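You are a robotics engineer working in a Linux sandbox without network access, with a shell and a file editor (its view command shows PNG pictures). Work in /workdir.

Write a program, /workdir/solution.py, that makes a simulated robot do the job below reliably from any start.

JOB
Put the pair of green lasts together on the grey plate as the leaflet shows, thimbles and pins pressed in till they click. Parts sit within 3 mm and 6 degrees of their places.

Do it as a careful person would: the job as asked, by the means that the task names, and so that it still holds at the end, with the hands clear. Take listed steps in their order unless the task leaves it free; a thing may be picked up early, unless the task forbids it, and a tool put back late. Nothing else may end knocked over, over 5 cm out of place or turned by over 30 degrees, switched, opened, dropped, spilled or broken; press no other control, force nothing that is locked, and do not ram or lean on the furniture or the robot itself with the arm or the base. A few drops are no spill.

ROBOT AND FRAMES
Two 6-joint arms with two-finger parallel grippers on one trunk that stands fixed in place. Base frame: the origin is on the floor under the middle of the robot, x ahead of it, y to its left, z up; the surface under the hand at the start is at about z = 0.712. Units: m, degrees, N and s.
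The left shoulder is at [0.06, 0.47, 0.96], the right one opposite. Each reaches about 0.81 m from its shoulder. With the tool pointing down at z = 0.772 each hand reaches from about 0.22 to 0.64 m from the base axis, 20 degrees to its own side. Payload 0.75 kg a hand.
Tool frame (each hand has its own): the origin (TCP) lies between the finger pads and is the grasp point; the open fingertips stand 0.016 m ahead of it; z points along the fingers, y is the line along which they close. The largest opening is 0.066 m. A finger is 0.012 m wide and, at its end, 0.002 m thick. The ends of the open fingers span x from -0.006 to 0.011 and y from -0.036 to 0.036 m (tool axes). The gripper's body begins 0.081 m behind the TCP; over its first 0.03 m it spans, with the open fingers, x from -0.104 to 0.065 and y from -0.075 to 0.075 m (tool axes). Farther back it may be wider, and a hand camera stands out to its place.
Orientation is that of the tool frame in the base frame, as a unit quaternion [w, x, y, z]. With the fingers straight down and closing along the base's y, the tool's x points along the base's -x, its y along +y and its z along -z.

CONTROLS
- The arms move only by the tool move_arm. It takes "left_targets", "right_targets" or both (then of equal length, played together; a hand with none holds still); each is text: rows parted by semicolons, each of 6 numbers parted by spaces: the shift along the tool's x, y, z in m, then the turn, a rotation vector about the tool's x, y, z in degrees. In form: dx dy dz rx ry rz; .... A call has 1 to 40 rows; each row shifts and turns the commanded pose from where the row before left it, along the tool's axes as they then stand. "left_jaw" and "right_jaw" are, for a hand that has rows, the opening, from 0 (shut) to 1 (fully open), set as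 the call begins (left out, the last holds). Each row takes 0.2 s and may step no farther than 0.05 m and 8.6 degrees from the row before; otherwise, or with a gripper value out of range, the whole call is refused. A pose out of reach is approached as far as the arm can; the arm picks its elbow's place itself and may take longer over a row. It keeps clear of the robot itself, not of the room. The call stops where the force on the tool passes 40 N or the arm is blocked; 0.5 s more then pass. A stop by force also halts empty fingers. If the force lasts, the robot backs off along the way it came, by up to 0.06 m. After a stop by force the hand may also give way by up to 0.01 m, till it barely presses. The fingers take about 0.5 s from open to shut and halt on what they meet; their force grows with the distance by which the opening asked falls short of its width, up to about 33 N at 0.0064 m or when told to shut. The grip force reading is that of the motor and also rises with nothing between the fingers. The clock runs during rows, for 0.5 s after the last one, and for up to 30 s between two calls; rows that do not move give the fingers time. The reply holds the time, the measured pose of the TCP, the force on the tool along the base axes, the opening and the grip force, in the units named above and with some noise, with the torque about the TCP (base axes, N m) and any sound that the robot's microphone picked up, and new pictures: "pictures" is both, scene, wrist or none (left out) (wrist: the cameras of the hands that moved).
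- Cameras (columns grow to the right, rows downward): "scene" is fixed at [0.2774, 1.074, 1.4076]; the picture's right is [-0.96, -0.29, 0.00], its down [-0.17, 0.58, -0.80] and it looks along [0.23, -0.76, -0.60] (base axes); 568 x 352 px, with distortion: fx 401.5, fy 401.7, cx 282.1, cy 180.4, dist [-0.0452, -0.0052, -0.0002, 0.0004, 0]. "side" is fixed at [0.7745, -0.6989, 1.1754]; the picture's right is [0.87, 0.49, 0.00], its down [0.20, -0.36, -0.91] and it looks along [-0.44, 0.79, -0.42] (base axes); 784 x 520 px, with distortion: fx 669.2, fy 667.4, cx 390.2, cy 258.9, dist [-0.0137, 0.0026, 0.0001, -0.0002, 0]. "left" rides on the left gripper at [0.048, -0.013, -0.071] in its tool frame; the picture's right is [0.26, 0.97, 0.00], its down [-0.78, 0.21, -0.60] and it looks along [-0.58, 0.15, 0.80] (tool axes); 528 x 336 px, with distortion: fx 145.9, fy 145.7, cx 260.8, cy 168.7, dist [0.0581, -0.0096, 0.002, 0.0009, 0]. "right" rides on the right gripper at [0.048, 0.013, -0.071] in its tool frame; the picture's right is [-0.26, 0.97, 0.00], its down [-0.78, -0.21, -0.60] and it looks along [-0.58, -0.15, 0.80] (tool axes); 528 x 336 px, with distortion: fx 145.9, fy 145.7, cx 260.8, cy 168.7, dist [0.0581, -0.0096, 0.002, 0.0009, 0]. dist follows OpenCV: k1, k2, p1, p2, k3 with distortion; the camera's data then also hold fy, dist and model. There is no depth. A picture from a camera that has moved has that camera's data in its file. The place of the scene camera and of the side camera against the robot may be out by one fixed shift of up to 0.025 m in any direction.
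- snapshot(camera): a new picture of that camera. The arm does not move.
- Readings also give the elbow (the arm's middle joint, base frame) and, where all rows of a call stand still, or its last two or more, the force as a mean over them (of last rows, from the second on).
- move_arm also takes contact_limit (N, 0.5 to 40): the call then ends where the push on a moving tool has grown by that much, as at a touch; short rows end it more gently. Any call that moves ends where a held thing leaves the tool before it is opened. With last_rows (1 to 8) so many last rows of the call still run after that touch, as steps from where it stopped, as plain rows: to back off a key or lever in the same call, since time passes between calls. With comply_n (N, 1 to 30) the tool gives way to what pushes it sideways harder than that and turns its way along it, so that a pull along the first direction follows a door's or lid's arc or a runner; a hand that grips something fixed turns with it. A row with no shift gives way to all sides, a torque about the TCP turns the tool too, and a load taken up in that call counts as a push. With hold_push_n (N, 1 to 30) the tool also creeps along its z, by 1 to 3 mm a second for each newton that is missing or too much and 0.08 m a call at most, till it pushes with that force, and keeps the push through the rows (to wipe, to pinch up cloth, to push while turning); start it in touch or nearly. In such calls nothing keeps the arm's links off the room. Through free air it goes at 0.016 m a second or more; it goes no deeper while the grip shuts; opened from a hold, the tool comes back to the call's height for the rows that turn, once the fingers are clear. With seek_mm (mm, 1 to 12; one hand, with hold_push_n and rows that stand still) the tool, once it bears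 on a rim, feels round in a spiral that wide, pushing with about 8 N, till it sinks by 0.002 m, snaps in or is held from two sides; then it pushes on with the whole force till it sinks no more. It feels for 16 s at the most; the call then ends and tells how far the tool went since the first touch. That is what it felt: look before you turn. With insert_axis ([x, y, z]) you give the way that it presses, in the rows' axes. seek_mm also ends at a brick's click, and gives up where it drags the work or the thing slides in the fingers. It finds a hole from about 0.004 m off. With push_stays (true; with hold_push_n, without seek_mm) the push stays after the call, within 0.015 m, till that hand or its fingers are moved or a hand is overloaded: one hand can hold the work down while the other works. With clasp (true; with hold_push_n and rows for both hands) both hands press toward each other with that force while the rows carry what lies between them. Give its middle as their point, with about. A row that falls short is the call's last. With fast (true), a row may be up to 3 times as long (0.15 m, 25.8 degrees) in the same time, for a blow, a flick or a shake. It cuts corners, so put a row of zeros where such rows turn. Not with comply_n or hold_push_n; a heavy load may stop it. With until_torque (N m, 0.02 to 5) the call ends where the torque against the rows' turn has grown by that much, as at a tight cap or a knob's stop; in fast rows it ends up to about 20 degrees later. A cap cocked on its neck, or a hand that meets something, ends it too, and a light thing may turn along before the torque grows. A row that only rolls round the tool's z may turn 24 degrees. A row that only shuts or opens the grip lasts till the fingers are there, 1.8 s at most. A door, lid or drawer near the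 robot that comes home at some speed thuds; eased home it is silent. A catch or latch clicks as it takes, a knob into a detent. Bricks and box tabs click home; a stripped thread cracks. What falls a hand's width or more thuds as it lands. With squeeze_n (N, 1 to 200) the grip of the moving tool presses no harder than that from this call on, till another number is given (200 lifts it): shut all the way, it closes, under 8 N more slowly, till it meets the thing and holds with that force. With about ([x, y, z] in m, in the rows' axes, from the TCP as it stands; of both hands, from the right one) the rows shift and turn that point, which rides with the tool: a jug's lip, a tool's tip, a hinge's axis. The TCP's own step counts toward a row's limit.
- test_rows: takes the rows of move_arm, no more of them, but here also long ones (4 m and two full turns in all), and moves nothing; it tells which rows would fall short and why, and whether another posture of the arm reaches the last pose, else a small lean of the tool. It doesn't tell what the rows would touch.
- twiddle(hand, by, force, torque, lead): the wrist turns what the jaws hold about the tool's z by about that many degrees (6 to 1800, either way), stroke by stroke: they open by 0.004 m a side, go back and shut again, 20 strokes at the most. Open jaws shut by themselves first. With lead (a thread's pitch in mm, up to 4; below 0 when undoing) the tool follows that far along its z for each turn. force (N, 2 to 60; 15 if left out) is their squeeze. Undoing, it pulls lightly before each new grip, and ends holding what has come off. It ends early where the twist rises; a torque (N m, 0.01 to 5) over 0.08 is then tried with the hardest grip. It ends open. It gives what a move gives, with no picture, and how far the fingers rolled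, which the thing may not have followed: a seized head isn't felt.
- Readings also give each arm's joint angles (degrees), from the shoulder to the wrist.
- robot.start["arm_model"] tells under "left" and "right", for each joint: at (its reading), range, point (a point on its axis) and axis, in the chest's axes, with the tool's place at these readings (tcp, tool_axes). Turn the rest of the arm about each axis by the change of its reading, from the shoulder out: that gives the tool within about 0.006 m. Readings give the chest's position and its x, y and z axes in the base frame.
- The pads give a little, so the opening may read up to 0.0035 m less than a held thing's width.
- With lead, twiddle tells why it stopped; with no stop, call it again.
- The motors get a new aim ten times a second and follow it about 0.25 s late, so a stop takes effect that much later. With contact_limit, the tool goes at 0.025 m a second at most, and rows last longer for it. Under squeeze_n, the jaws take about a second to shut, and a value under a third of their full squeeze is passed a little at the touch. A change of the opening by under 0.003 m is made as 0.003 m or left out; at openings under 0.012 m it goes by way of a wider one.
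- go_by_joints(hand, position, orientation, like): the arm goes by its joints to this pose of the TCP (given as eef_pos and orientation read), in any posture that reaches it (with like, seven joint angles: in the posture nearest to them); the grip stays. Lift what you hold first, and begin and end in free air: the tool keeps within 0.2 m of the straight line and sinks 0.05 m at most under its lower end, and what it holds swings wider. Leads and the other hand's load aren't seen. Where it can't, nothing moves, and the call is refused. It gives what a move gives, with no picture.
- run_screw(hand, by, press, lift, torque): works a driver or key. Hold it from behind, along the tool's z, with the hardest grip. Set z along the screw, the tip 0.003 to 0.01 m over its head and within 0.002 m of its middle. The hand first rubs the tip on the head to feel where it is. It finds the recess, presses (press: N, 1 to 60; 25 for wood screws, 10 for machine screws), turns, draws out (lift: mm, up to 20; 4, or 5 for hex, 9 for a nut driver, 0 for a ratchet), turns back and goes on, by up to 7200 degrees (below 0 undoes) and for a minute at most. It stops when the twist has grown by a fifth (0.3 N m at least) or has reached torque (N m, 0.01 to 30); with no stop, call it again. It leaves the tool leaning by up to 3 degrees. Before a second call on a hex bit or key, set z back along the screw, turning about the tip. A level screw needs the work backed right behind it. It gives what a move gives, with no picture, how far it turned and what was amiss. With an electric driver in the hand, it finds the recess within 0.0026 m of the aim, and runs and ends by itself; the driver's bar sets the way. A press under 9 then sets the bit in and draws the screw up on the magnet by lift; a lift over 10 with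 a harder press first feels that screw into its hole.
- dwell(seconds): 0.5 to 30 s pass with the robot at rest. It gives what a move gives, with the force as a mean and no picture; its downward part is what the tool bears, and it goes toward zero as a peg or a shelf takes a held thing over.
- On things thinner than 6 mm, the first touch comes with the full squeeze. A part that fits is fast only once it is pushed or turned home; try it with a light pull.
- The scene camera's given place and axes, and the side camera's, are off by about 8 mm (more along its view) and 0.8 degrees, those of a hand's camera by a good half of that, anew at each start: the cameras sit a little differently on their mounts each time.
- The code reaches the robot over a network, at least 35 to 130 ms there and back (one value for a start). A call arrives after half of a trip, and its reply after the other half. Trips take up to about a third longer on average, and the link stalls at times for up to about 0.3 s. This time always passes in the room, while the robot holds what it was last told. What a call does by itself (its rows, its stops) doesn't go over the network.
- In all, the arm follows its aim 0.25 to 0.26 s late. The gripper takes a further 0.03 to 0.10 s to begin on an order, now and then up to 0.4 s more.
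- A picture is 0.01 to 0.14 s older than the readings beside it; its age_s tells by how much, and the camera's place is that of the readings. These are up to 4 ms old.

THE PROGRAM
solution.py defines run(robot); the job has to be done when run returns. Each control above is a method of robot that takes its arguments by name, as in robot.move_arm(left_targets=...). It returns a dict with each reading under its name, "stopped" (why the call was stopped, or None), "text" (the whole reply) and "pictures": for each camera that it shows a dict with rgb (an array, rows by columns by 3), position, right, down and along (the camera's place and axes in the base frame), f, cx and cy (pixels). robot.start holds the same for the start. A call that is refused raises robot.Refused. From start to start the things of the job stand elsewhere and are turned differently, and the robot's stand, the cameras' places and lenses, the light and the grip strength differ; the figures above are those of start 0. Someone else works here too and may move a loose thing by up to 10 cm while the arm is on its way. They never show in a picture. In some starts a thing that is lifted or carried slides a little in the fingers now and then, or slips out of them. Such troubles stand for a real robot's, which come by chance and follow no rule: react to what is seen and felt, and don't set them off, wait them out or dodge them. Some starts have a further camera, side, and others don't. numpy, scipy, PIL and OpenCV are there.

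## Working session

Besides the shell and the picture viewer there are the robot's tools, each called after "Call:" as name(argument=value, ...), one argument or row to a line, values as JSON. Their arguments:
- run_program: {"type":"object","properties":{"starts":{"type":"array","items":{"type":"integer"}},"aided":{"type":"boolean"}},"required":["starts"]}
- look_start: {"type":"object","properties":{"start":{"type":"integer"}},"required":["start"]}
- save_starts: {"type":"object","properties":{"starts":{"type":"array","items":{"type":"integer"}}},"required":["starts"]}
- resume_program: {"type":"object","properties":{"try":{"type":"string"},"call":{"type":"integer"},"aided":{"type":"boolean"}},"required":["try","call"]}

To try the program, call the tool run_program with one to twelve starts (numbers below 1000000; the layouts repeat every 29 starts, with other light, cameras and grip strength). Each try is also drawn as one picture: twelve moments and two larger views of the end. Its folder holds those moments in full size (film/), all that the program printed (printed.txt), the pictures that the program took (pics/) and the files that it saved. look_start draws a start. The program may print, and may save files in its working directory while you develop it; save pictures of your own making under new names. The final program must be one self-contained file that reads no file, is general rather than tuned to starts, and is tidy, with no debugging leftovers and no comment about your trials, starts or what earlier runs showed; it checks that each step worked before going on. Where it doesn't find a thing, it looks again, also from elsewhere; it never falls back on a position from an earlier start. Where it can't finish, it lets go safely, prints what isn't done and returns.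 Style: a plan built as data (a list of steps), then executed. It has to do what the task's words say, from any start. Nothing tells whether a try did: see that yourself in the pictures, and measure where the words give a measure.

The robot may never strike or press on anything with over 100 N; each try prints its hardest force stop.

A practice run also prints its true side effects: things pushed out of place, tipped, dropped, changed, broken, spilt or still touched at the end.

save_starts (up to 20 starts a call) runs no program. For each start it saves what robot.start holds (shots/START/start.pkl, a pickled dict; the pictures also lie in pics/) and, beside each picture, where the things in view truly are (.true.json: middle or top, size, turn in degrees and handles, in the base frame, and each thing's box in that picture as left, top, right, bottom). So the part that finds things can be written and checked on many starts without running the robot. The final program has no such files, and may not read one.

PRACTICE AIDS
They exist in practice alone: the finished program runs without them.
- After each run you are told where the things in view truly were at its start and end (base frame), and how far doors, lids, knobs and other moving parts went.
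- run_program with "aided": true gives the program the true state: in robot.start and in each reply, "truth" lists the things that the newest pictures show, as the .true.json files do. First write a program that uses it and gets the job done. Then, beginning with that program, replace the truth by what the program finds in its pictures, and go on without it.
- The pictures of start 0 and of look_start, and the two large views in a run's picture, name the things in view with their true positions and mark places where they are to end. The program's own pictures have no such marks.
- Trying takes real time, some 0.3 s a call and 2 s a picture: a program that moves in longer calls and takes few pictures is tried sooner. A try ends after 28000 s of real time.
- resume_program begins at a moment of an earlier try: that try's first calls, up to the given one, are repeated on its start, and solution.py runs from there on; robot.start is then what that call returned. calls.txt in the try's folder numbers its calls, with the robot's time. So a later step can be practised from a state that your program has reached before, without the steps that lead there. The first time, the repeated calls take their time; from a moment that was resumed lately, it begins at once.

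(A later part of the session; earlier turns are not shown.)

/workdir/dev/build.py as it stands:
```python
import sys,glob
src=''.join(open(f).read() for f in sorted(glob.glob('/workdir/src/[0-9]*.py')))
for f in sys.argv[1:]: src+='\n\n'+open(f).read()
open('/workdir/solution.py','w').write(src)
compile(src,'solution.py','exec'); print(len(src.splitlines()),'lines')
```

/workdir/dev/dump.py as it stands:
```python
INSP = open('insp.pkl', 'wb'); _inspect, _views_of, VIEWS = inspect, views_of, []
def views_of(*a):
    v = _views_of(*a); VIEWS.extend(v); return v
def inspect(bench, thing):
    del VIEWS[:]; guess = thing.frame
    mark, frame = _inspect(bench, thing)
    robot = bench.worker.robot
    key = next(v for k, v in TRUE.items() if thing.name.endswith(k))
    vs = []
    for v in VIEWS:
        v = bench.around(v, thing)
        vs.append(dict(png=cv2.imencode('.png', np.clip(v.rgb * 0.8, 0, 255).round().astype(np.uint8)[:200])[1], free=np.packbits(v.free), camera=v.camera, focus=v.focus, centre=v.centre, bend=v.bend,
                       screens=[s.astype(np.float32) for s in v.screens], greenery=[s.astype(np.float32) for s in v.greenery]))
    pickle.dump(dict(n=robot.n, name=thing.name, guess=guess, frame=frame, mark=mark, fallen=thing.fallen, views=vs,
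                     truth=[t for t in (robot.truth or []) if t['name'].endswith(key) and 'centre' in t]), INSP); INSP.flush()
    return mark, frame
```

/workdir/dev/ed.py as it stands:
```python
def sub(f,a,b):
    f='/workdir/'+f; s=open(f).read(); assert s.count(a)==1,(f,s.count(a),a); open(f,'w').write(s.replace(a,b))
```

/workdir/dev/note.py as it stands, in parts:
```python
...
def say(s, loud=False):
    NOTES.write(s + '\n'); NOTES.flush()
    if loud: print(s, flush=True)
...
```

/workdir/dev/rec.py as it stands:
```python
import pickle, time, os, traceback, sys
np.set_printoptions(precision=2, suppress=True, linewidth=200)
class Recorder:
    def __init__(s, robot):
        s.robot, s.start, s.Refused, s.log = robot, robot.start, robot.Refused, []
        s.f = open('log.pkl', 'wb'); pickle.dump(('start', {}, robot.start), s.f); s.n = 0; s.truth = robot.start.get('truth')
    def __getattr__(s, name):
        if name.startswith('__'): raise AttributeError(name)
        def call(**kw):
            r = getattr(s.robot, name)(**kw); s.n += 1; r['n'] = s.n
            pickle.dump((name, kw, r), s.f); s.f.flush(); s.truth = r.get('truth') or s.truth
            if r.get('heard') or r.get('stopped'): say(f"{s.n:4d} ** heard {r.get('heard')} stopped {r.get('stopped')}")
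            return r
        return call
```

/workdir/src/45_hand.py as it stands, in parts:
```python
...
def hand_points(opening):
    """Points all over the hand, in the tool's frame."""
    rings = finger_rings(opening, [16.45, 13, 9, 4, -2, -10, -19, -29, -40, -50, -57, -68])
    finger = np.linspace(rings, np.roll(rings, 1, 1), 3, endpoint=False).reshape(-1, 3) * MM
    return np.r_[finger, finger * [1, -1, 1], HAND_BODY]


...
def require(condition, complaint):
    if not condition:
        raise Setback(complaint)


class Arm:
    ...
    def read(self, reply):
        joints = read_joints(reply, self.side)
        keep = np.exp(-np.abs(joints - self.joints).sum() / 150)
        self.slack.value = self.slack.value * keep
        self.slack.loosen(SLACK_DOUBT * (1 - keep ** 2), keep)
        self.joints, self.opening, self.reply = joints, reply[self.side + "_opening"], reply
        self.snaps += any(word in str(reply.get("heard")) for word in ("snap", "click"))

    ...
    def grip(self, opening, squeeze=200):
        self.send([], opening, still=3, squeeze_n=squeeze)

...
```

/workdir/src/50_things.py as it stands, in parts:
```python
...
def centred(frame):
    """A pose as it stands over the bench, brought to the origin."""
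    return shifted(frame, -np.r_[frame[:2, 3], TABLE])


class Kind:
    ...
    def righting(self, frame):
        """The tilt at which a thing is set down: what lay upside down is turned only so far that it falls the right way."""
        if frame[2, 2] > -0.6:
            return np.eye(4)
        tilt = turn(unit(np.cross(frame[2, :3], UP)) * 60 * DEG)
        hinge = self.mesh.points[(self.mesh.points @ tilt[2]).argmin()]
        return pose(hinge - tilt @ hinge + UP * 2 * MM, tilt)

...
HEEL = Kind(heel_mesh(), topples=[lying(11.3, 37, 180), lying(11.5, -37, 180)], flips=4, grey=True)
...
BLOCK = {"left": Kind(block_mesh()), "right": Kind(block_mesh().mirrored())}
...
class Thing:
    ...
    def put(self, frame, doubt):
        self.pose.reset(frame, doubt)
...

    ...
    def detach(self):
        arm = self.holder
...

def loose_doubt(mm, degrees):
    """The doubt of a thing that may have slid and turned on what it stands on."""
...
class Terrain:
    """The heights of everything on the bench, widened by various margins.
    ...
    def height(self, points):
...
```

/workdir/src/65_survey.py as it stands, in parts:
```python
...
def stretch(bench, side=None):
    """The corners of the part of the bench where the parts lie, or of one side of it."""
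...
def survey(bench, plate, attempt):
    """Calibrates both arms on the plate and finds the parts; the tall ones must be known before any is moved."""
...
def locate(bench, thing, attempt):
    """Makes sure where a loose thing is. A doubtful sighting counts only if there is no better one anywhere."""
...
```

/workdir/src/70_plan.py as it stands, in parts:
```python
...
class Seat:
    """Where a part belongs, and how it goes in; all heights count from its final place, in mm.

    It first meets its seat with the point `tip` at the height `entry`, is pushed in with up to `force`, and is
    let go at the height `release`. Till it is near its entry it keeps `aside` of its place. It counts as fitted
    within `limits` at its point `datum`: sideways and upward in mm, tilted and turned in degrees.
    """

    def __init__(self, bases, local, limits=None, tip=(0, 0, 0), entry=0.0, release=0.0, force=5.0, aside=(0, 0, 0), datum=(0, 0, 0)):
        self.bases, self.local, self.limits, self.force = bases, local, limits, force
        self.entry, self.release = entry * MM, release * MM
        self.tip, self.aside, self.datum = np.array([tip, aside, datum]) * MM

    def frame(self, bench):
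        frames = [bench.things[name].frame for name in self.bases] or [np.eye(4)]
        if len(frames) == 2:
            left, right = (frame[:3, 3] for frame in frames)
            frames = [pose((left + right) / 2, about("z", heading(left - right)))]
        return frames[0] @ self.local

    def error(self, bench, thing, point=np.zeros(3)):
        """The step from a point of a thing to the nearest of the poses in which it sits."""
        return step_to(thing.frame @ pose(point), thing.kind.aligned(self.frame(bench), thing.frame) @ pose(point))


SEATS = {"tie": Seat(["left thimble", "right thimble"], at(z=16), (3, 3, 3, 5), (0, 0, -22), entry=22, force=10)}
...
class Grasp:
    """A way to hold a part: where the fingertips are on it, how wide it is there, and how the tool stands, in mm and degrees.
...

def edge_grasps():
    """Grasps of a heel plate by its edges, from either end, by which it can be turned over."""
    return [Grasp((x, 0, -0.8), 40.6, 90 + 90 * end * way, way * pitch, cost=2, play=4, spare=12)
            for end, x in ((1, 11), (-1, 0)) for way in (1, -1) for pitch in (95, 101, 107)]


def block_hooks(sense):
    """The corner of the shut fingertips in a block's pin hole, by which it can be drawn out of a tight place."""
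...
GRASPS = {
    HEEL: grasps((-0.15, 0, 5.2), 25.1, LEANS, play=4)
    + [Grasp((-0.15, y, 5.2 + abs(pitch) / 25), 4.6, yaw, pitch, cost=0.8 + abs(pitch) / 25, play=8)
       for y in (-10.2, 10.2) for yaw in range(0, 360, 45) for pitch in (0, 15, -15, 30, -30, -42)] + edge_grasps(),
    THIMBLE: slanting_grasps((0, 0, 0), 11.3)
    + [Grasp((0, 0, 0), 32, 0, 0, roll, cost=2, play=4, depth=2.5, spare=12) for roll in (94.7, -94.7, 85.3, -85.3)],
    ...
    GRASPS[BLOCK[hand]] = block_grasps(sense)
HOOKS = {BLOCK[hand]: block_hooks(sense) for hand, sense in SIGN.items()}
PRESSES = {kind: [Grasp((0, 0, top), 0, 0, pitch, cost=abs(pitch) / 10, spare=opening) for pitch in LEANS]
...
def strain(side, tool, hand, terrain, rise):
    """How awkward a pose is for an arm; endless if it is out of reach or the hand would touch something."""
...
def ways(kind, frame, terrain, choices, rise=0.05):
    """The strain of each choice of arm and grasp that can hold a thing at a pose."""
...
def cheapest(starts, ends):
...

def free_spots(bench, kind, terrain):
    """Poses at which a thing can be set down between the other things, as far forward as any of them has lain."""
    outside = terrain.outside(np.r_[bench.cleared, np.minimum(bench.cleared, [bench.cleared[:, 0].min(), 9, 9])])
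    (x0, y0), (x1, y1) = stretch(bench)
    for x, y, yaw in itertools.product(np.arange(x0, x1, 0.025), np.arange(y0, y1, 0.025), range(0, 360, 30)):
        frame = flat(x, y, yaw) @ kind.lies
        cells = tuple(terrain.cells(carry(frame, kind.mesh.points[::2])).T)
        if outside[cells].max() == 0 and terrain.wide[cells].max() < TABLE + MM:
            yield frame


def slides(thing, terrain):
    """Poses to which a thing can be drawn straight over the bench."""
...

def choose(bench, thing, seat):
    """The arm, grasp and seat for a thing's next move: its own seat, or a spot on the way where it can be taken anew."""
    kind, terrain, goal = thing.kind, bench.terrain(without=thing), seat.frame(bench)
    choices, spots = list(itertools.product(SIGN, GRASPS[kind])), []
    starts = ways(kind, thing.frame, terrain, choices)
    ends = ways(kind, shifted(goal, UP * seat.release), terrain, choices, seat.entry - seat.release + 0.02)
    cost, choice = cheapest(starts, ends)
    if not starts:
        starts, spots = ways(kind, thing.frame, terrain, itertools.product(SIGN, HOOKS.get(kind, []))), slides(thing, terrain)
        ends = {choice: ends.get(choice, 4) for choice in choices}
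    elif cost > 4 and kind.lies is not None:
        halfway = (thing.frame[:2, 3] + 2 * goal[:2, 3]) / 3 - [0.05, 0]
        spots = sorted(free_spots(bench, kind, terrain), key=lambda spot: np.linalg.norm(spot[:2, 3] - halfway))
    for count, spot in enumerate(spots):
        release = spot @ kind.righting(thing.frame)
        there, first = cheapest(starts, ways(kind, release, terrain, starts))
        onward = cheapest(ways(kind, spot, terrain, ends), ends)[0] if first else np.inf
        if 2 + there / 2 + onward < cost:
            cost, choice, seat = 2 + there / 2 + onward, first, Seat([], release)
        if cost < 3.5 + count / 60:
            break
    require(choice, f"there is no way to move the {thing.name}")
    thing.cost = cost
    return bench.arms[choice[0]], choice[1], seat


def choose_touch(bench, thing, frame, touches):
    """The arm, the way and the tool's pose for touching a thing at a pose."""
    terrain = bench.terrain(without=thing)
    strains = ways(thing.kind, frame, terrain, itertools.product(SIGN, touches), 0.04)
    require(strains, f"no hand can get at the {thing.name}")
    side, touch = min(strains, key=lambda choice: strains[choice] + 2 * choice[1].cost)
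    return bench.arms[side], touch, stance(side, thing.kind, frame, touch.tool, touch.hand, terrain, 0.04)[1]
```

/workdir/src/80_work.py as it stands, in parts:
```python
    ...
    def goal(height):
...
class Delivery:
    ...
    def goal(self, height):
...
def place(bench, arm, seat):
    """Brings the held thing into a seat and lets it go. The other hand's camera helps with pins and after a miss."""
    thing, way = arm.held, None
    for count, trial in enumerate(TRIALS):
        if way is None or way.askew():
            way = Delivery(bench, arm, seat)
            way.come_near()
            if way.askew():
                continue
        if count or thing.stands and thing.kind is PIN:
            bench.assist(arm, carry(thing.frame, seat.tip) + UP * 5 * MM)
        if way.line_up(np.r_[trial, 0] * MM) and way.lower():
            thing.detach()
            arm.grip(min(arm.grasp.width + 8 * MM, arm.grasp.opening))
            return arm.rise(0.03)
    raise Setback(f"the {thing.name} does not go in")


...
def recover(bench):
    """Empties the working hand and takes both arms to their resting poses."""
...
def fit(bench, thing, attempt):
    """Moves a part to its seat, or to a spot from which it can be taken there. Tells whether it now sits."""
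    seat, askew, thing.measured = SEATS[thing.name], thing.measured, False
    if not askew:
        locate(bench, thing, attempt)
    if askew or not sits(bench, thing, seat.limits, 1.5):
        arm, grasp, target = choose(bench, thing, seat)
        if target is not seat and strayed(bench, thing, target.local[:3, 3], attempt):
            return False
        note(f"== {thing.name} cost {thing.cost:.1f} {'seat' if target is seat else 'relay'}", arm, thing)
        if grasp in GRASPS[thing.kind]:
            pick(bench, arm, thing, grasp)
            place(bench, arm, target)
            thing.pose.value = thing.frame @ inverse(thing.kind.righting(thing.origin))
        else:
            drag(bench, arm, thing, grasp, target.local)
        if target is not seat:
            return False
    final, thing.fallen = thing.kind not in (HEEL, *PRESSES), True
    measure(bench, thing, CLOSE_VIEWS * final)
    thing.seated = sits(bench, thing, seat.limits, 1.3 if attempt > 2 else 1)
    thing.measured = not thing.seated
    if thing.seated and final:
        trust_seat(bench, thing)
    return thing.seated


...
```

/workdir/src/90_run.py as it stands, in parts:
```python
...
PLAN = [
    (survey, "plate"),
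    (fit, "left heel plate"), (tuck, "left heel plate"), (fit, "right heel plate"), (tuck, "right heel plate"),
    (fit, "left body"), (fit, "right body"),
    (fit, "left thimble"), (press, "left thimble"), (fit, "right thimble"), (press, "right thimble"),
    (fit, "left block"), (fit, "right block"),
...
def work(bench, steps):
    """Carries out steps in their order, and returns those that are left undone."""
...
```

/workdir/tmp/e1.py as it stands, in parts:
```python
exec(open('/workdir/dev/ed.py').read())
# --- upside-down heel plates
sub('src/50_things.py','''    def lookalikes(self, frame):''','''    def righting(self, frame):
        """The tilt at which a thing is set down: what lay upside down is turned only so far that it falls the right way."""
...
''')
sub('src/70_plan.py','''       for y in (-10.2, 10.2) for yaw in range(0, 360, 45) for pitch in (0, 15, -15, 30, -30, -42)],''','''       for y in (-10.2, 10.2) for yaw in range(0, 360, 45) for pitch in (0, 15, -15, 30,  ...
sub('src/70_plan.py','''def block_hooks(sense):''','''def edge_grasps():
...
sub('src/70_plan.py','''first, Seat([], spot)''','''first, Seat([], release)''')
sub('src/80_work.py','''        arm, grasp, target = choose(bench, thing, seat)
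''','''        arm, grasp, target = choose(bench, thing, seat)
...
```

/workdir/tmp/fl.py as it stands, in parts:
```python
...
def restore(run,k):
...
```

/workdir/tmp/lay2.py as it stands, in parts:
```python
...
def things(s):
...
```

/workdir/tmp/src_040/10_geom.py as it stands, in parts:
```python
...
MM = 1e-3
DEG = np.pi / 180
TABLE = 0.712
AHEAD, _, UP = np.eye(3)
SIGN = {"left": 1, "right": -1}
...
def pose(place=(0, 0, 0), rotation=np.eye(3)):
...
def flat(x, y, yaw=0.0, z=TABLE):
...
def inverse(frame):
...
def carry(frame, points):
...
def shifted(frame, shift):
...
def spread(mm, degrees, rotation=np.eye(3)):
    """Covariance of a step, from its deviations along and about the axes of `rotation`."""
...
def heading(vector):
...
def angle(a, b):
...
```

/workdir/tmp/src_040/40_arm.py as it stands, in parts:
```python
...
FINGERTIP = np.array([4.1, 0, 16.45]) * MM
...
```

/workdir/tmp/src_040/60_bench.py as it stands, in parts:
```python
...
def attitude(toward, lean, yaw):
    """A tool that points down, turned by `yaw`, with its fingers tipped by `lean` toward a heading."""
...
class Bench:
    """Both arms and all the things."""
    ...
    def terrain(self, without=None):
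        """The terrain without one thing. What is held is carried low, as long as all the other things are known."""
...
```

```bash
cd /workdir; sed -n 1,60p src/40_arm.py; cat > tmp/fm.py <<'E'
exec(open('/workdir/dev/lib.py').read())
ter=Terrain([],np.array([[0,-1,0],[1,-1,0],[1,1,0],[0,1,0.]]),TABLE,0.02)
hand=hand_points(0.052)
for p in ((0.3,-0.15),(0.42,-0.15),(0.53,-0.15),(0.42,-0.35)):
  print(p)
  for side in SIGN:
    for yaw in (0,180):
        row=[]
        for toward in range(-180,180,30):
            ok=[l for l in range(0,75,3) if strain(side,(lambda R:pose(np.r_[p,TABLE+0.007]-R@FINGERTIP,R))(attitude(toward,l,toward+yaw)),hand,ter,0.04)<np.inf]
            row.append(max(ok,default=-1))
        print('  ',side,yaw,row)
E
python3 tmp/fm.py
```

```text
# ---------------------------------------------------------------- arm geometry

JOINT_LOW = np.array([-175, -104, 2, -175, -105, -175])
JOINT_HIGH = np.array([175, 70, 178, 175, 126, 175])
LINKS = np.array([[0, 0, 0], [0.0595, 0, 0.3], [0, 0, 0.2], [0, 0, 0.1], [0, 0, 0], [0, 0, 0.1998]])
LINK_MASSES = np.array([0, 0.8, 0.32, 0.42, 0.1, 0.85])
LINK_CENTRES = np.array([[0, 0, 0], [0.02, 0, 0.23], [0, 0, 0.1], [0, 0, 0.05], [0, 0, 0.045], [-0.012, 0, 0.1]])
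FINGERTIP = np.array([4.1, 0, 16.45]) * MM


def shoulder(side):
    return np.array([0.06, 0.47 * SIGN[side], 0.96])


def chain(side, joints):
    """Tool pose, its Jacobian per degree, and the joints' gravity torques."""
    rotation, place = np.eye(3), shoulder(side)
    axes, pivots, centres = np.zeros((3, 6, 3))
    for k, axis in enumerate("zyyzyz"):
        rotation = rotation @ about(axis, joints[k])
        axes[k], pivots[k], centres[k] = rotation[:, "xyz".index(axis)], place, place + rotation @ LINK_CENTRES[k]
        place = place + rotation @ LINKS[k]
    masses = np.cumsum(LINK_MASSES[::-1])[::-1, None]
    moments = np.cumsum((LINK_MASSES[:, None] * centres)[::-1], 0)[::-1] - masses * pivots
    torques = 9.81 * (axes[:, 1] * moments[:, 0] - axes[:, 0] * moments[:, 1])
    return pose(place, rotation), np.c_[np.cross(axes, place - pivots), axes].T * DEG, torques


def joints_for(side, tool, margin=2.0):
    """The elbow-up joint angles for a tool pose, or None if it is out of reach."""
    wrist = tool[:3, 3] - tool[:3, 2] * LINKS[5, 2] - shoulder(side)
    upper, fore, kink = np.linalg.norm(LINKS[1]), 0.3, np.arctan2(LINKS[1, 0], LINKS[1, 2])
    cosine = (wrist @ wrist - upper ** 2 - fore ** 2) / (2 * upper * fore)
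    if abs(cosine) > np.cos((12 + margin) * DEG):
        return None
    bend = np.arccos(cosine)
    lift = np.arctan2(np.hypot(*wrist[:2]), wrist[2]) - np.arctan2(fore * np.sin(bend), upper + fore * cosine) - kink
    hand = (about("z", heading(wrist)) @ about("y", (lift + bend + kink) / DEG)).T @ tool[:3, :3]
    joints = np.array([heading(wrist), lift / DEG, (bend + kink) / DEG, heading(hand[:, 2]),
                       np.arccos(np.clip(hand[2, 2], -1, 1)) / DEG, heading(hand[2] * [-1, 1, 1])])
    if (joints < JOINT_LOW + margin).any() or (joints > JOINT_HIGH - margin).any() or joints[4] < 16 + margin:
        return None
    return joints


MISS_WEIGHTS = np.r_[1, 1, 0.6, [0.03] * 3]
SAFE_LOW, SAFE_HIGH = np.array([-173, -102, 24, -173, 15, -173]), JOINT_HIGH - 1


def levers(side, angles, point):
    """How each joint moves a point given in the tool's frame, weighted as a miss is."""
    tool, jacobian, _ = chain(side, angles)
    return lever(tool[:3, :3] @ point) @ jacobian * MISS_WEIGHTS[:, None]


def resolve(side, angles, miss, point, still=()):
    """The change of the joints that best makes up a miss, without the `still` ones and within their limits."""
    effect, damping = levers(side, angles, point), np.full(6, 0.15 * MM)
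(0.3, -0.15)
   left 0 [-1, -1, -1, 57, 33, -1, -1, -1, -1, -1, -1, -1]
   left 180 [-1, -1, -1, 45, 33, -1, -1, -1, -1, -1, -1, -1]
   right 0 [57, 48, -1, 51, 33, 24, 27, 12, 9, 51, 57, 57]
   right 180 [45, 45, 42, 45, 33, 0, -1, 0, 9, 45, 45, 45]
(0.42, -0.15)
   left 0 [-1, -1, -1, -1, -1, -1, -1, -1, -1, -1, -1, -1]
   left 180 [-1, -1, -1, -1, -1, -1, -1, -1, -1, -1, -1, -1]
   right 0 [30, 18, 27, 33, 51, 57, 54, 48, 54, 57, 57, 45]
   right 180 [30, 24, 24, 30, 45, 45, 45, 45, 45, 45, 45, 45]
(0.53, -0.15)
   left 0 [-1, -1, -1, -1, -1, -1, -1, -1, -1, -1, -1, -1]
   left 180 [-1, -1, -1, -1, -1, -1, -1, -1, -1, -1, -1, -1]
   right 0 [3, -1, 3, 6, 21, 57, 57, 24, 57, 57, 30, 9]
   right 180 [3, 0, 3, 3, 18, 45, 45, 24, 45, 45, 30, 6]
(0.42, -0.35)
   left 0 [-1, -1, -1, -1, -1, -1, -1, -1, -1, -1, -1, -1]
   left 180 [-1, -1, -1, -1, -1, -1, -1, -1, -1, -1, -1, -1]
   right 0 [51, 9, 57, 57, 57, 57, 36, 9, 51, 57, 57, 57]
   right 180 [45, 45, 45, 45, 45, 45, 45, 45, 45, 45, 45, 45]
```

```bash
cd /workdir; cat > tmp/e2.py <<'E'
exec(open('/workdir/dev/ed.py').read())
sub('src/50_things.py','* 60 * DEG)','* 66 * DEG)')
sub('src/70_plan.py','''def edge_grasps():
    """Grasps of a heel plate by its edges, from either end, by which it can be turned over."""
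    return [Grasp((x, 0, -0.8), 40.6, 90 + 90 * end * way, way * pitch, cost=2, play=4, spare=12)
            for end, x in ((1, 11), (-1, 0)) for way in (1, -1) for pitch in (95, 101, 107)]
''','''def edge_grasps(pitches):
    """Grasps of a heel plate that lies upside down: by its edges, from either end."""
    return [Grasp((x, 0, -0.8), 40.6, 90 + 90 * end * way, way * pitch, cost=12 / spare, play=4, spare=spare)
            for (end, x), way, pitch, spare in itertools.product(((1, 11), (-1, 0)), (1, -1), pitches, (12, 7))]
''')
sub('src/70_plan.py','''-30, -42)] + edge_grasps(),''','''-30, -42)]
    + edge_grasps((99, 105, 111, 117, 122)),''')
sub('src/70_plan.py','''HOOKS = {BLOCK[hand]: block_hooks(sense) for hand, sense in SIGN.items()}''','''# Ways to get a part to where one of its grasps can be used.
MAKESHIFTS = {BLOCK[hand]: block_hooks(sense) for hand, sense in SIGN.items()}
MAKESHIFTS[HEEL] = [Grasp((7, 0, 1.1), 40.6, yaw, pitch, play=4, depth=2.5, spare=10) for yaw in (0, 180) for pitch in range(120, 241, 15)]''')
sub('src/70_plan.py','''    within `limits` at its point `datum`: sideways and upward in mm, tilted and turned in degrees.
    """

    def __init__(self, bases, local, limits=None, tip=(0, 0, 0), entry=0.0, release=0.0, force=5.0, aside=(0, 0, 0), datum=(0, 0, 0)):
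        self.bases, self.local, self.limits, self.force = bases, local, limits, force''','''    within `limits` at its point `datum`: sideways and upward in mm, tilted and turned in degrees.
    A part that is let go at a `tilt` falls flat by itself.
    """

    def __init__(self, bases, local, limits=None, tip=(0, 0, 0), entry=0.0, release=0.0, force=5.0, aside=(0, 0, 0), datum=(0, 0, 0),
                 tilt=np.eye(4)):
        self.bases, self.local, self.limits, self.force, self.tilt = bases, local @ tilt, limits, force, tilt''')
sub('src/70_plan.py','''def free_spots(bench, kind, terrain):
    """Poses at which a thing can be set down between the other things, as far forward as any of them has lain."""
    outside = terrain.outside(np.r_[bench.cleared, np.minimum(bench.cleared, [bench.cleared[:, 0].min(), 9, 9])])
    (x0, y0), (x1, y1) = stretch(bench)
    for x, y, yaw in itertools.product(np.arange(x0, x1, 0.025), np.arange(y0, y1, 0.025), range(0, 360, 30)):
        frame = flat(x, y, yaw) @ kind.lies''','''def free_spots(bench, kind, rest, terrain, near):
    """Poses at which a thing can be set down between the other things, as far forward as any of them has lain; the nearest first."""
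    outside = terrain.outside(np.r_[bench.cleared, np.minimum(bench.cleared, [bench.cleared[:, 0].min(), 9, 9])])
    places = itertools.product(*(np.arange(low, high, 0.025) for low, high in zip(*stretch(bench))))
    for place, yaw in itertools.product(sorted(places, key=lambda place: np.linalg.norm(place - near)), range(0, 360, 30)):
        frame = flat(*place, yaw) @ rest''')
sub('src/70_plan.py','''    choices, spots = list(itertools.product(SIGN, GRASPS[kind])), []
''','''    choices, spots, tilt = list(itertools.product(SIGN, GRASPS[kind])), [], np.eye(4)
    halfway = (thing.frame[:2, 3] + 2 * goal[:2, 3]) / 3 - [0.05, 0]
''')
sub('src/70_plan.py','''        starts, spots = ways(kind, thing.frame, terrain, itertools.product(SIGN, HOOKS.get(kind, []))), slides(thing, terrain)
''','''        starts = ways(kind, thing.frame, terrain, itertools.product(SIGN, MAKESHIFTS.get(kind, [])))
        spots = free_spots(bench, kind, centred(thing.frame), terrain, halfway) if kind is HEEL else slides(thing, terrain)
''')
sub('src/70_plan.py','''        halfway = (thing.frame[:2, 3] + 2 * goal[:2, 3]) / 3 - [0.05, 0]
        spots = sorted(free_spots(bench, kind, terrain), key=lambda spot: np.linalg.norm(spot[:2, 3] - halfway))
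    for count, spot in enumerate(spots):
        release = spot @ kind.righting(thing.frame)
        there, first = cheapest(starts, ways(kind, release, terrain, starts))''','''        spots, tilt = free_spots(bench, kind, kind.lies, terrain, halfway), kind.righting(thing.frame)
    for count, spot in enumerate(spots):
        there, first = cheapest(starts, ways(kind, spot @ tilt, terrain, starts))''')
sub('src/70_plan.py','''first, Seat([], release)''','''first, Seat([], spot, tilt=tilt)''')
sub('src/80_work.py','''            thing.pose.value = thing.frame @ inverse(thing.kind.righting(thing.origin))
''','')
sub('src/80_work.py','''            thing.detach()
            arm.grip(min(arm.grasp.width + 8 * MM, arm.grasp.opening))''','''            thing.detach()
            thing.pose.value = thing.frame @ inverse(seat.tilt)
            arm.grip(min(arm.grasp.width + 8 * MM, arm.grasp.opening))''')
sub('src/80_work.py','if grasp in GRASPS[thing.kind]:','if grasp.width:')
E
python3 tmp/e2.py; printf "0\n1\n" | OMP_NUM_THREADS=1 xargs -P2 -n1 timeout 550 python3 tmp/fl.py
```

```text
117 0 [ 235. -191.] 152 1 there is no way to move the right heel plate 0s
118 0 [407. -32.] 109 7 right cost 7.9 to [ 338. -174.  728.] 0s
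117 1 [ 265. -227.] -138 0 right cost 7.6 to [ 403. -210.  723.] 1s
118 1 [ 433. -126.] -139 0 right cost 8.0 to [ 409. -141.  723.] 1s
120 0 [ 251. -156.] -126 0 there is no way to move the right heel plate 0s
121 0 [ 433. -294.] 170 0 there is no way to move the right heel plate 0s
120 1 [ 249. -154.] 129 0 right cost 10.0 to [ 430. -211.  723.] 2s
122 0 [ 435. -278.] 93 2 there is no way to move the right heel plate 0s
121 1 [ 472. -304.] -148 0 right cost 7.2 to [ 462. -312.  723.] 3s
122 1 [ 444. -401.] 4 10 right cost 5.6 to [ 467. -245.  729.] 1s
123 0 [ 554. -213.] -41 6 right cost 4.8 to [ 430. -173.  728.] 0s
123 1 [ 544. -211.] 114 8 right cost 4.2 to [ 372. -203.  729.] 0s
124 0 [ 323. -188.] 70 0 right cost 7.5 to [288. -16. 723.] 1s
125 0 [ 528. -184.] 164 0 right cost 7.4 to [ 463. -212.  723.] 2s
124 1 [ 328. -190.] -154 0 right cost 7.8 to [288. -41. 723.] 2s
125 1 [ 513. -149.] -178 8 right cost 4.2 to [ 513. -177.  729.] 0s
126 0 [ 330. -161.] -143 6 right cost 3.8 to [ 337. -170.  728.] 0s
126 1 [ 375. -160.] 59 14 right cost 3.3 to [ 337. -170.  729.] 0s
130 0 [ 464. -389.] -2 6 right cost 5.9 to [282.  16. 728.] 1s
130 1 [ 463. -345.] 41 18 right cost 5.8 to [ 316. -125.  729.] 1s
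128 0 [ 513. -112.] -70 0 right cost 10.0 to [281. -88. 723.] 2s
128 1 [ 454. -132.] -96 16 right cost 4.6 to [ 276. -105.  729.] 0s
132 0 [ 285. -183.] 57 0 right cost 8.0 to [ 431. -260.  723.] 1s
132 1 [ 307. -167.] 69 0 there is no way to move the right heel plate 0s
```

```bash
cd /workdir; cat > tmp/e3.py <<'E'
exec(open('/workdir/dev/ed.py').read())
s=open('/workdir/src/70_plan.py').read()
a=s.index('def choose(bench, thing, seat):'); b=s.index('def choose_touch')
s=s[:a]+'''def by_way_of(kind, terrain, starts, spots, tilt, ends, best):
    """The cost, choice and seat of a move to a spot from which a thing can be taken anew, if that beats the best so far."""
    for count, spot in enumerate(spots if starts else []):
        there, first = cheapest(starts, ways(kind, spot @ tilt, terrain, starts))
        onward = cheapest(ways(kind, spot, terrain, ends), ends)[0] if first else np.inf
        if 2 + there / 2 + onward < best[0]:
            best = 2 + there / 2 + onward, first, Seat([], spot, tilt=tilt)
        if best[0] < 3.5 + count / 60:
            break
    return best


def choose(bench, thing, seat):
    """The arm, grasp and seat for a thing's next move: its own seat, or a spot on the way."""
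    kind, terrain, goal = thing.kind, bench.terrain(without=thing), seat.frame(bench)
    choices, halfway = list(itertools.product(SIGN, GRASPS[kind])), (thing.frame[:2, 3] + 2 * goal[:2, 3]) / 3 - [0.05, 0]
    starts = ways(kind, thing.frame, terrain, choices)
    ends = ways(kind, shifted(goal, UP * seat.release), terrain, choices, seat.entry - seat.release + 0.02)
    best = *cheapest(starts, ends), seat
    if best[0] > 4 and kind.lies is not None:
        spots = free_spots(bench, kind, kind.lies, terrain, halfway)
        best = by_way_of(kind, terrain, starts, spots, kind.righting(thing.frame), ends, best)
    if best[1] is None:
        starts = ways(kind, thing.frame, terrain, itertools.product(SIGN, MAKESHIFTS.get(kind, [])))
        spots = free_spots(bench, kind, centred(thing.frame), terrain, halfway) if kind is HEEL else slides(thing, terrain)
        best = by_way_of(kind, terrain, starts, spots, np.eye(4), {choice: ends.get(choice, 4) for choice in choices}, best)
    require(best[1], f"there is no way to move the {thing.name}")
    thing.cost = best[0]
    _, (side, grasp), seat = best
    return bench.arms[side], grasp, seat


'''+s[b:]
open('/workdir/src/70_plan.py','w').write(s)
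sub('src/70_plan.py','''def edge_grasps(pitches):
    """Grasps of a heel plate that lies upside down: by its edges, from either end."""
    return [Grasp((x, 0, -0.8), 40.6, 90 + 90 * end * way, way * pitch, cost=12 / spare, play=4, spare=spare)
            for (end, x), way, pitch, spare in itertools.product(((1, 11), (-1, 0)), (1, -1), pitches, (12, 7))]
''','''def edge_grasps():
    """Grasps of a heel plate by its edges, from either end, by which it can be turned over."""
    return [Grasp((x, 0, -0.8), 40.6, 90 + 90 * end * np.sign(pitch), pitch, cost=12 / spare, play=4, spare=spare)
            for (end, x), pitch, spare in itertools.product(((1, 11), (-1, 0)), (96, 102, 107, -100, -106, -112, -118), (12, 7))]
''')
sub('src/70_plan.py','''-30, -42)]
    + edge_grasps((99, 105, 111, 117, 122)),''','''-30, -42)] + edge_grasps(),''')
sub('src/70_plan.py','''        frame = flat(*place, yaw) @ rest''','''        frame = flat(*place, yaw, TABLE - carry(rest, kind.mesh.points)[:, 2].min()) @ rest''')
E
python3 tmp/e3.py; cat > tmp/fl2.py <<'E'
__name__='x'
exec(open('/workdir/tmp/fl.py').read())
rng=np.random.default_rng(int(sys.argv[1]))
for run in sorted(glob.glob('/workdir/runs/034_*'))[int(sys.argv[1])::2]:
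    b=restore(run.split('/')[-1],1); t=b.things['right heel plate']; a=t.middle; g=SEATS[t.name].frame(b)[:3,3]
    for k in range(2):
        ter=b.terrain(without=t)
        while True:
            p=a+(g-a)*rng.random()+rng.normal(size=3)*0.02; f=flat(p[0],p[1],rng.random()*360)@HEEL.topples[k]
            if ter.height(carry(f,HEEL.mesh.points)).max()<TABLE+MM: break
        t.pose.value=f; t0=time.time(); r=''
        try:
            for it in range(5):
                arm,gr,seat=choose(b,t,SEATS[t.name]); r+=f' > {arm.side[0]} {t.cost:.1f} {angle(seat.frame(b)[:3,2],UP):.0f}'
                if seat is SEATS[t.name]: break
                t.pose.value=seat.local@inverse(seat.tilt)
        except Setback as e: r+=str(e)
        print(run[-3:],k,np.round(f[:2,3]/MM),round(heading(f[:,0])),r,f'{time.time()-t0:.0f}s',flush=True)
E
printf "0\n1\n" | OMP_NUM_THREADS=1 xargs -P2 -n1 timeout 550 python3 tmp/fl2.py; sed -n 226,238p runs/040_start176/calls.txt
```

```text
117 0 [ 235. -191.] 152 there is no way to move the right heel plate 0s
117 1 [ 265. -227.] -138  > r 7.8 143 > r 5.0 66 > r 0.5 0 1s
120 0 [ 251. -156.] -126 there is no way to move the right heel plate 0s
118 0 [407. -32.] 109  > l 7.5 143 > l 3.6 66 > l 0.6 0 2s
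118 1 [ 433. -126.] -139  > r 8.0 143 > r 3.3 66 > l 0.5 0 1s
121 0 [ 433. -294.] 170 there is no way to move the right heel plate 0s
120 1 [ 249. -154.] 129  > r 10.4 143 > r 4.8 66 > r 0.7 0 2s
121 1 [ 472. -304.] -148  > r 5.2 66 > r 0.3 0 1s
123 0 [ 554. -213.] -41  > r 4.9 66 > r 0.6 0 0s
123 1 [ 544. -211.] 114  > r 4.2 66 > r 0.7 0 0s
122 0 [ 435. -278.] 93  > r 7.3 143 > r 4.4 66 > r 0.4 0 1s
122 1 [ 444. -401.] 4  > r 5.6 66 > r 0.4 0 1s
125 0 [ 528. -184.] 164  > r 7.4 143 > r 4.1 66 > r 1.1 0 2s
124 0 [ 323. -188.] 70  > r 8.2 143 > r 4.2 66 > r 0.8 0 1s
125 1 [ 513. -149.] -178  > r 7.4 143 > r 4.3 66 > r 0.6 0 2s
124 1 [ 328. -190.] -154  > r 7.9 143 > r 4.4 66 > r 0.9 0 2s
126 0 [ 330. -161.] -143  > r 3.8 66 > r 0.5 0 0s
126 1 [ 375. -160.] 59  > r 3.2 66 > r 0.5 0 0s
130 0 [ 464. -389.] -2  > r 5.9 66 > r 0.6 0 1s
130 1 [ 463. -345.] 41  > r 5.8 66 > r 0.5 0 1s
128 0 [ 513. -112.] -70  > r 10.1 143 > r 4.3 66 > r 0.8 0 2s
128 1 [ 454. -132.] -96  > r 4.6 66 > r 0.8 0 0s
132 0 [ 285. -183.] 57  > r 8.1 143 > r 5.5 66 > r 0.6 0 1s
132 1 [ 307. -167.] 69 there is no way to move the right heel plate 0s
226 565.6 s move_arm
227 566.4 s move_arm
228 570.6 s move_arm
229 571.4 s move_arm
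230 586.5 s move_arm
231 587.3 s go_by_joints
232 593.5 s move_arm
233 594.3 s move_arm
234 597.1 s move_arm
235 597.8 s move_arm
236 600.0 s move_arm
237 600.8 s move_arm
238 603.2 s move_arm
```

```bash
cd /workdir; cat > dev/m3.py <<'E'
def run(robot):
    robot = Recorder(robot)
    try:
        b = Bench(robot); survey(b, b.plate, 1)
        l, r = b.things['left heel plate'], b.things['right heel plate']
        l.put(SEATS[l.name].frame(b), spread(0.5, 1)); l.seated = l.checked = True
        r.put(flat(0.43, -0.24), loose_doubt(10, 20)); r.fallen, r.checked = True, False
        for n in ('right heel plate', 'left thimble', 'right thimble'):
            say(f'{n} {b.things[n].known} {b.things[n].middle}'); locate(b, b.things[n], 0)
        undone = work(b, PLAN[3:7]); recover(b); print("Not done:", [n for _, n in undone][:1])
    except Exception:
        say(traceback.format_exc(), True)
E
python3 dev/build.py dev/rec.py dev/note.py dev/dump.py dev/m3.py
```

```text
2284 lines
```

Call:
resume_program(
  try="040_start176",
  call=231,
  aided=true,
)

```text
start 176: the program ran to its end; ended at 587 s after 0 calls; force stops 0; side effects: none; picture: runs/041_start176/film.png
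truly, at the start (base frame, m): heel plate middle [0.432, 0.351, 0.718], turned -136.0 degrees; left last body middle [0.442, 0.272, 0.744], turned -6.0 degrees; left instep block middle [0.347, 0.371, 0.727], turned 10.0 degrees; heel plate middle [0.383, -0.284, 0.718], turned 112.0 degrees; right last body middle [0.486, -0.062, 0.743], turned 95.0 degrees; right instep block middle [0.395, -0.085, 0.727], turned 14.0 degrees; pair tie middle [0.466, 0.409, 0.734], turned 5.0 degrees; steel thimble middle [0.485, -0.239, 0.719], turned -80.0 degrees; brass pin middle [0.451, -0.18, 0.745], turned -85.0 degrees; steel thimble middle [0.373, -0.01, 0.719], turned 120.0 degrees; brass pin middle [0.494, -0.177, 0.745], turned -85.0 degrees; heel strap middle [0.356, 0.504, 0.765], turned to 0.0 degrees (shut 0.0, open 150.0); tie rest middle [0.466, 0.409, 0.723], turned 5.0 degrees; right shoe last middle [0.407, 0.503, 0.748], turned -2.0 degrees; pin rack middle [0.473, -0.178, 0.723], turned -85.0 degrees; right lasted sandal middle [0.407, 0.501, 0.747], turned -2.0 degrees
truly, at the end (base frame, m): heel plate middle [0.404, 0.163, 0.728], turned -2.0 degrees; left last body middle [0.442, 0.272, 0.744], turned -6.0 degrees; left instep block middle [0.347, 0.371, 0.727], turned 10.0 degrees; heel plate middle [0.46, -0.209, 0.718], turned -51.0 degrees; right last body middle [0.486, -0.062, 0.743], turned 95.0 degrees; right instep block middle [0.395, -0.085, 0.727], turned 14.0 degrees; pair tie middle [0.466, 0.409, 0.734], turned 5.0 degrees; steel thimble middle [0.485, -0.239, 0.719], turned -81.0 degrees; brass pin middle [0.451, -0.18, 0.745], turned -85.0 degrees; steel thimble middle [0.373, -0.01, 0.719], turned 120.0 degrees; brass pin middle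 [0.494, -0.177, 0.745], turned -85.0 degrees; heel strap middle [0.356, 0.504, 0.765], turned to 0.0 degrees (shut 0.0, open 150.0); right shoe last middle [0.407, 0.503, 0.748], turned -2.0 degrees; heel strap middle [0.356, 0.585, 0.765], turned to 0.0 degrees (shut 0.0, open 150.0); right lasted sandal middle [0.407, 0.501, 0.747], turned -2.0 degrees; tie rest middle [0.466, 0.409, 0.723], turned 5.0 degrees
truly, parts that move: heel strap turns from 0 (shut) to 150 (open) degrees: 0 at the start, 0 to 0 on the way, 0 at the end; heel strap turns from 0 (shut) to 150 (open) degrees: 0 at the start, 0 to 0 on the way, 0 at the end; heel strap turns from 0 (shut) to 150 (open) degrees: 0 at the start, 0 to 0 on the way, 0 at the end
Traceback (most recent call last):
  File "solution.py", line 2276, in run
    b = Bench(robot); survey(b, b.plate, 1)
  File "solution.py", line 1159, in __init__
    self.arms = {side: Arm(robot, side, self.belief) for side in SIGN}
                       ~~~^^^^^^^^^^^^^^^^^^^^^^^^^^
  File "solution.py", line 747, in __init__
    mount = inverse(read_tool(robot.start, side)) @ read_camera(robot.start["pictures"][side])
                                                                ~~~~~~~~~~~~~~~~~~~~~~~^^^^^^
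KeyError: 'left'
```

```bash
cd /workdir; sed -i 's/        b = Bench(robot); survey/        robot.start = robot.move_arm(left_targets="0 0 0 0 0 0", right_targets="0 0 0 0 0 0", left_jaw=1, right_jaw=1, pictures="wrist")\n        b = Bench(robot); survey/' dev/m3.py; python3 dev/build.py dev/rec.py dev/note.py dev/dump.py dev/m3.py
```

```text
2285 lines
```

Call:
resume_program(
  try="040_start176",
  call=231,
  aided=true,
)

```text
start 176: the program ran to its end; ended at 1993 s after 572 calls; force stops 0; side effects: none; picture: runs/042_start176/film.png
truly, at the start (base frame, m): heel plate middle [0.432, 0.351, 0.718], turned -136.0 degrees; left last body middle [0.442, 0.272, 0.744], turned -6.0 degrees; left instep block middle [0.347, 0.371, 0.727], turned 10.0 degrees; heel plate middle [0.383, -0.284, 0.718], turned 112.0 degrees; right last body middle [0.486, -0.062, 0.743], turned 95.0 degrees; right instep block middle [0.395, -0.085, 0.727], turned 14.0 degrees; pair tie middle [0.466, 0.409, 0.734], turned 5.0 degrees; steel thimble middle [0.485, -0.239, 0.719], turned -80.0 degrees; brass pin middle [0.451, -0.18, 0.745], turned -85.0 degrees; steel thimble middle [0.373, -0.01, 0.719], turned 120.0 degrees; brass pin middle [0.494, -0.177, 0.745], turned -85.0 degrees; heel strap middle [0.356, 0.504, 0.765], turned to 0.0 degrees (shut 0.0, open 150.0); tie rest middle [0.466, 0.409, 0.723], turned 5.0 degrees; right shoe last middle [0.407, 0.503, 0.748], turned -2.0 degrees; pin rack middle [0.473, -0.178, 0.723], turned -85.0 degrees; right lasted sandal middle [0.407, 0.501, 0.747], turned -2.0 degrees
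truly, at the end (base frame, m): heel plate middle [0.403, 0.163, 0.728], turned 0.0 degrees; left last body middle [0.453, 0.162, 0.756], turned 0.0 degrees; left instep block middle [0.347, 0.371, 0.727], turned 10.0 degrees; heel plate middle [0.403, 0.078, 0.728], turned -1.0 degrees; right last body middle [0.453, 0.078, 0.756], turned 0.0 degrees; right instep block middle [0.395, -0.085, 0.727], turned 14.0 degrees; pair tie middle [0.466, 0.409, 0.734], turned 5.0 degrees; steel thimble middle [0.485, -0.239, 0.719], turned -81.0 degrees; brass pin middle [0.451, -0.18, 0.745], turned -85.0 degrees; steel thimble middle [0.373, -0.01, 0.719], turned 120.0 degrees; brass pin middle [0.494, -0.177, 0.745], turned -85.0 degrees; heel strap middle [0.356, 0.504, 0.765], turned to 0.0 degrees (shut 0.0, open 150.0); right shoe last middle [0.407, 0.503, 0.748], turned -2.0 degrees; heel strap middle [0.356, 0.585, 0.765], turned to 0.0 degrees (shut 0.0, open 150.0); tie rest middle [0.466, 0.409, 0.723], turned 5.0 degrees; right lasted sandal middle [0.407, 0.501, 0.747], turned -2.0 degrees
truly, parts that move: heel strap turns from 0 (shut) to 150 (open) degrees: 0 at the start, 0 to 0 on the way, 0 at the end; heel strap turns from 0 (shut) to 150 (open) degrees: 0 at the start, 0 to 0 on the way, 0 at the end; heel strap turns from 0 (shut) to 150 (open) degrees: 0 at the start, 0 to 0 on the way, 0 at the end; heel strap turns from 0 (shut) to 150 (open) degrees: 0 at the start, 0 to 0 on the way, 0 at the end
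To fit the right heel plate: there is no way to move the right heel plate
To fit the right heel plate: there is no way to move the right heel plate
Not done: []
```

```bash
cd /workdir; cut -c1-170 runs/042_start176/notes.txt | grep -v "hover\|tuck" | head -70
```

```text
right heel plate True [ 0.43 -0.24  0.72]
     inspect right heel plate mark 0.71 at [ 455. -219.  722.]
left thimble True [0.43 0.3  0.72]
     inspect left thimble mark 0.48 at [427. 301. 719.]
     inspect left thimble mark 0.46 at [430. 296. 719.]
     inspect left thimble mark 0.51 at [582. 272. 719.]
     inspect left thimble mark 0.50 at [512. 271. 719.]
     inspect left thimble mark 0.58 at [268. 382. 719.]
     inspect left thimble mark 0.48 at [248. 432. 719.]
     inspect left thimble mark 0.72 at [ 477. -248.  719.]
right thimble True [0.46 0.3  0.72]
     inspect right thimble mark 0.45 at [459. 291. 719.]
     inspect right thimble mark 0.53 at [609. 335. 719.]
     inspect right thimble mark 0.53 at [609. 335. 719.]
     inspect right thimble mark 0.40 at [498. 226. 719.]
     inspect right thimble mark 0.77 at [368. -17. 719.]
     inspect right heel plate mark 0.69 at [ 456. -221.  723.]
!!!! there is no way to move the right heel plate
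     inspect right heel plate mark 0.70 at [ 455. -221.  724.]
!!!! there is no way to move the right heel plate
     inspect right heel plate mark 0.68 at [ 455. -221.  724.]
     inspect right body mark 0.66 at [480. -69. 712.]
     inspect right block mark 0.79 at [380. -93. 712.]
 296 == right heel plate cost 9.7 relay r op 66.1 F [2 2 3]  T [ 460 -209  718] y-51 t144 est [ 452.2 -216.5  718.7] y-55 t141
 304 at grasp       r op 51.0 F [-8 -3  4] d 0.0 0.5 -0.5 | 0.1 0.2 0.1  T [ 460 -209  718] y-51 t144 est [ 452.5 -217.1  717.7] y-54 t140
 309 lifted         r op 38.9 F [ 7  2 -4] d 0.6 -0.1 0.6 | 0.6 0.5 -0.2  T [ 460 -209  737] y-51 t144 est [ 452.8 -216.8  737.4] y-53 t140
 319 down           r op 38.9 F [-4 -3  3] d 0.2 0.8 0.3 | 0.2 -0.1 0.2  T [ 334 -161  719] y-24 t149 est [ 327.  -167.4  719.9] y-26 t140
     inspect right heel plate mark 0.67 at [ 332. -170.  725.]
     inspect right body mark 0.67 at [480. -69. 712.]
     inspect right block mark 0.79 at [381. -93. 712.]
 336 == right heel plate cost 6.1 relay r op 65.8 F [2 2 3]  T [ 335 -162  718] y-23 t144 est [ 327.6 -168.4  719.9] y-27 t140
 351 at grasp       r op 52.9 F [-2 -4  4] d -0.4 -0.1 -0.0 | 0.1 0.0 0.2  T [ 335 -162  718] y-23 t144 est [ 327.3 -168.4  719.3] y-29 t141
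 356 lifted         r op 38.9 F [ 2  5 -4] d -0.7 -0.1 0.4 | -0.1 -1.9 2.2  T [ 336 -162  739] y-25 t143 est [ 328.5 -169.3  739.7] y-30 t143
 365 down           r op 38.9 F [0 0 3] d 1.2 -0.3 1.6 | 0.2 -0.2 -0.1  T [ 344 -200  731] y-56 t66 est [ 336.6 -208.   731.7] y-51 t66
     inspect right heel plate mark 0.78 at [ 331. -196.  712.]
 373 == right heel plate cost 3.3 seat r op 65.8 F [1 1 2]  T [ 338 -189  718] y-63 t0 est [ 330.7 -196.   718.6] y-64 t0
 385 at grasp       r op 18.8 F [-2 -1  2] d 0.0 -0.8 0.2 | 0.6 0.0 -0.0  T [ 338 -189  718] y-63 t0 est [ 331.7 -196.   718.6] y-64 t0
 390 lifted         r op 3.6 F [ 3  4 -4] d 0.1 -0.0 -0.1 | -0.5 0.6 0.6  T [ 339 -189  739] y-63 t0 est [ 332.8 -196.8  739.3] y-65 t0
 413 down           r op 3.6 F [ 6  8 10] d -2.0 -1.7 -0.6 | -0.2 0.0 0.2  T [404  77 729] y3 t4 est [401.9  71.4 728.7] y-1 t0
 416 measured [1]   r op 12.6 F [ 1 -1 -4] d -1.1 -1.2 0.8 | -0.0 -0.5 0.1  T [403  77 728] y3 t0 est [401.   70.9 727.3] y-1 t0
saved 4 416
 453 measured [1 1 1] l op 65.8 F [ 1 -1  1] d 0.2 -0.3 0.4 | -0.9 -0.7 -2.5  T [403  77 728] y3 t0 est [399.8  69.9 727.7] y1 t1
saved 5 453
     inspect left body mark 0.75 at [442. 265. 712.]
 458 == left body cost 0.3 seat l op 65.8 F [-7  3  0]  T [442 272 744] y-6 t0 est [441.4 265.8 743.6] y-7 t0
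 469 at grasp       l op 65.8 F [-4  1  2] d 0.8 0.3 -0.1 | -0.2 -0.4 -0.2  T [442 272 744] y-6 t0 est [442.  265.3 743.6] y-7 t0
 474 lifted         l op 52.1 F [ 7 -4 -7] d 1.3 0.4 -0.2 | -0.1 0.2 0.3  T [441 272 762] y-6 t0 est [441.8 265.1 762.3] y-8 t0
 496 down           l op 52.1 F [-5  2 17] d 0.1 0.3 -0.1 | -0.0 0.1 -0.0  T [453 162 756] y0 t0 est [451.5 154.6 756. ] y-1 t0
 504 measured [1 1 1] l op 66.1 F [-8  6  0] d 0.7 -0.3 -0.3 | 0.3 -0.3 -0.5  T [453 162 756] y0 t0 est [451.2 155.3 756.2] y-1 t0
saved 6 504
     inspect right body mark 0.68 at [480. -70. 712.]
 510 == right body cost 4.3 seat r op 65.8 F [-7 -8  0]  T [486 -62 743] y95 t0 est [481.4 -70.1 743.6] y94 t0
 523 at grasp       r op 65.8 F [-5 -3  2] d -0.1 0.2 0.6 | 0.1 0.5 -0.2  T [486 -62 743] y95 t0 est [482.1 -70.  743.6] y95 t0
 528 lifted         r op 52.9 F [10  7 -7] d 0.8 0.4 -0.5 | 0.3 0.0 -1.0  T [486 -63 759] y96 t0 est [481.6 -71.2 759.2] y96 t1
 560 down           r op 52.6 F [2 0 7] d -0.7 -0.4 -1.1 | 0.2 0.6 -0.5  T [453  77 756] y0 t2 est [450.4  69.9 757.2] y-1 t1
 568 measured [1 1 1] r op 65.8 F [ 8 12 -1] d -0.7 -1.0 -0.9 | 0.7 -0.2 -0.8  T [453  78 756] y0 t0 est [450.8  70.6 756.8] y-0 t1
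saved 7 568
```

```bash
cd /workdir; python3 - <<'E'
exec(open('/workdir/dev/ed.py').read())
sub('src/70_plan.py','''MAKESHIFTS[HEEL] = [Grasp((7, 0, 1.1), 40.6, yaw, pitch, play=4, depth=2.5, spare=10) for yaw in (0, 180) for pitch in range(120, 241, 15)]''','''MAKESHIFTS[HEEL] = [Grasp((7, 0, 1.1), 40.6, yaw, pitch, cost=12 / spare, play=4, depth=2.5, spare=spare)
                    for yaw, pitch, spare in itertools.product((0, 180), range(120, 241, 10), (12, 6))]''')
E
python3 tmp/pp.py 040_start195 ls 560 612; sed -n '570,573p;596,603p' runs/040_start195/calls.txt | tr '\n' ';'; python3 tmp/pp.py 040_start195 570 577 596 600
```

```text
560 r [ 375 -411  810]; 562 r [ 376 -413  785]; 568 r [ 376 -412  779]; 570 r [ 377 -411  799]; 577 r [ 313 -399  829]; 580 r [ 302 -341  845]; 583 r [ 385 -286  896]; 586 r [ 386 -285  839]; 590 r [ 388 -282  815]; 594 r [ 389 -281  808]; 596 r [ 387 -280  829]; 600 r [ 339 -156  854]; 607 r [ 330 -200  828]; 610 r [ 295 -153  843]; 
570 1101.7 s move_arm;571 1106.2 s move_arm;572 1107.0 s move_arm;573 1113.3 s move_arm;596 1213.9 s move_arm;597 1214.7 s move_arm;598 1217.9 s move_arm;599 1218.7 s move_arm;600 1221.5 s move_arm;601 1222.3 s move_arm;602 1224.7 s move_arm;603 1225.5 s move_arm;
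```

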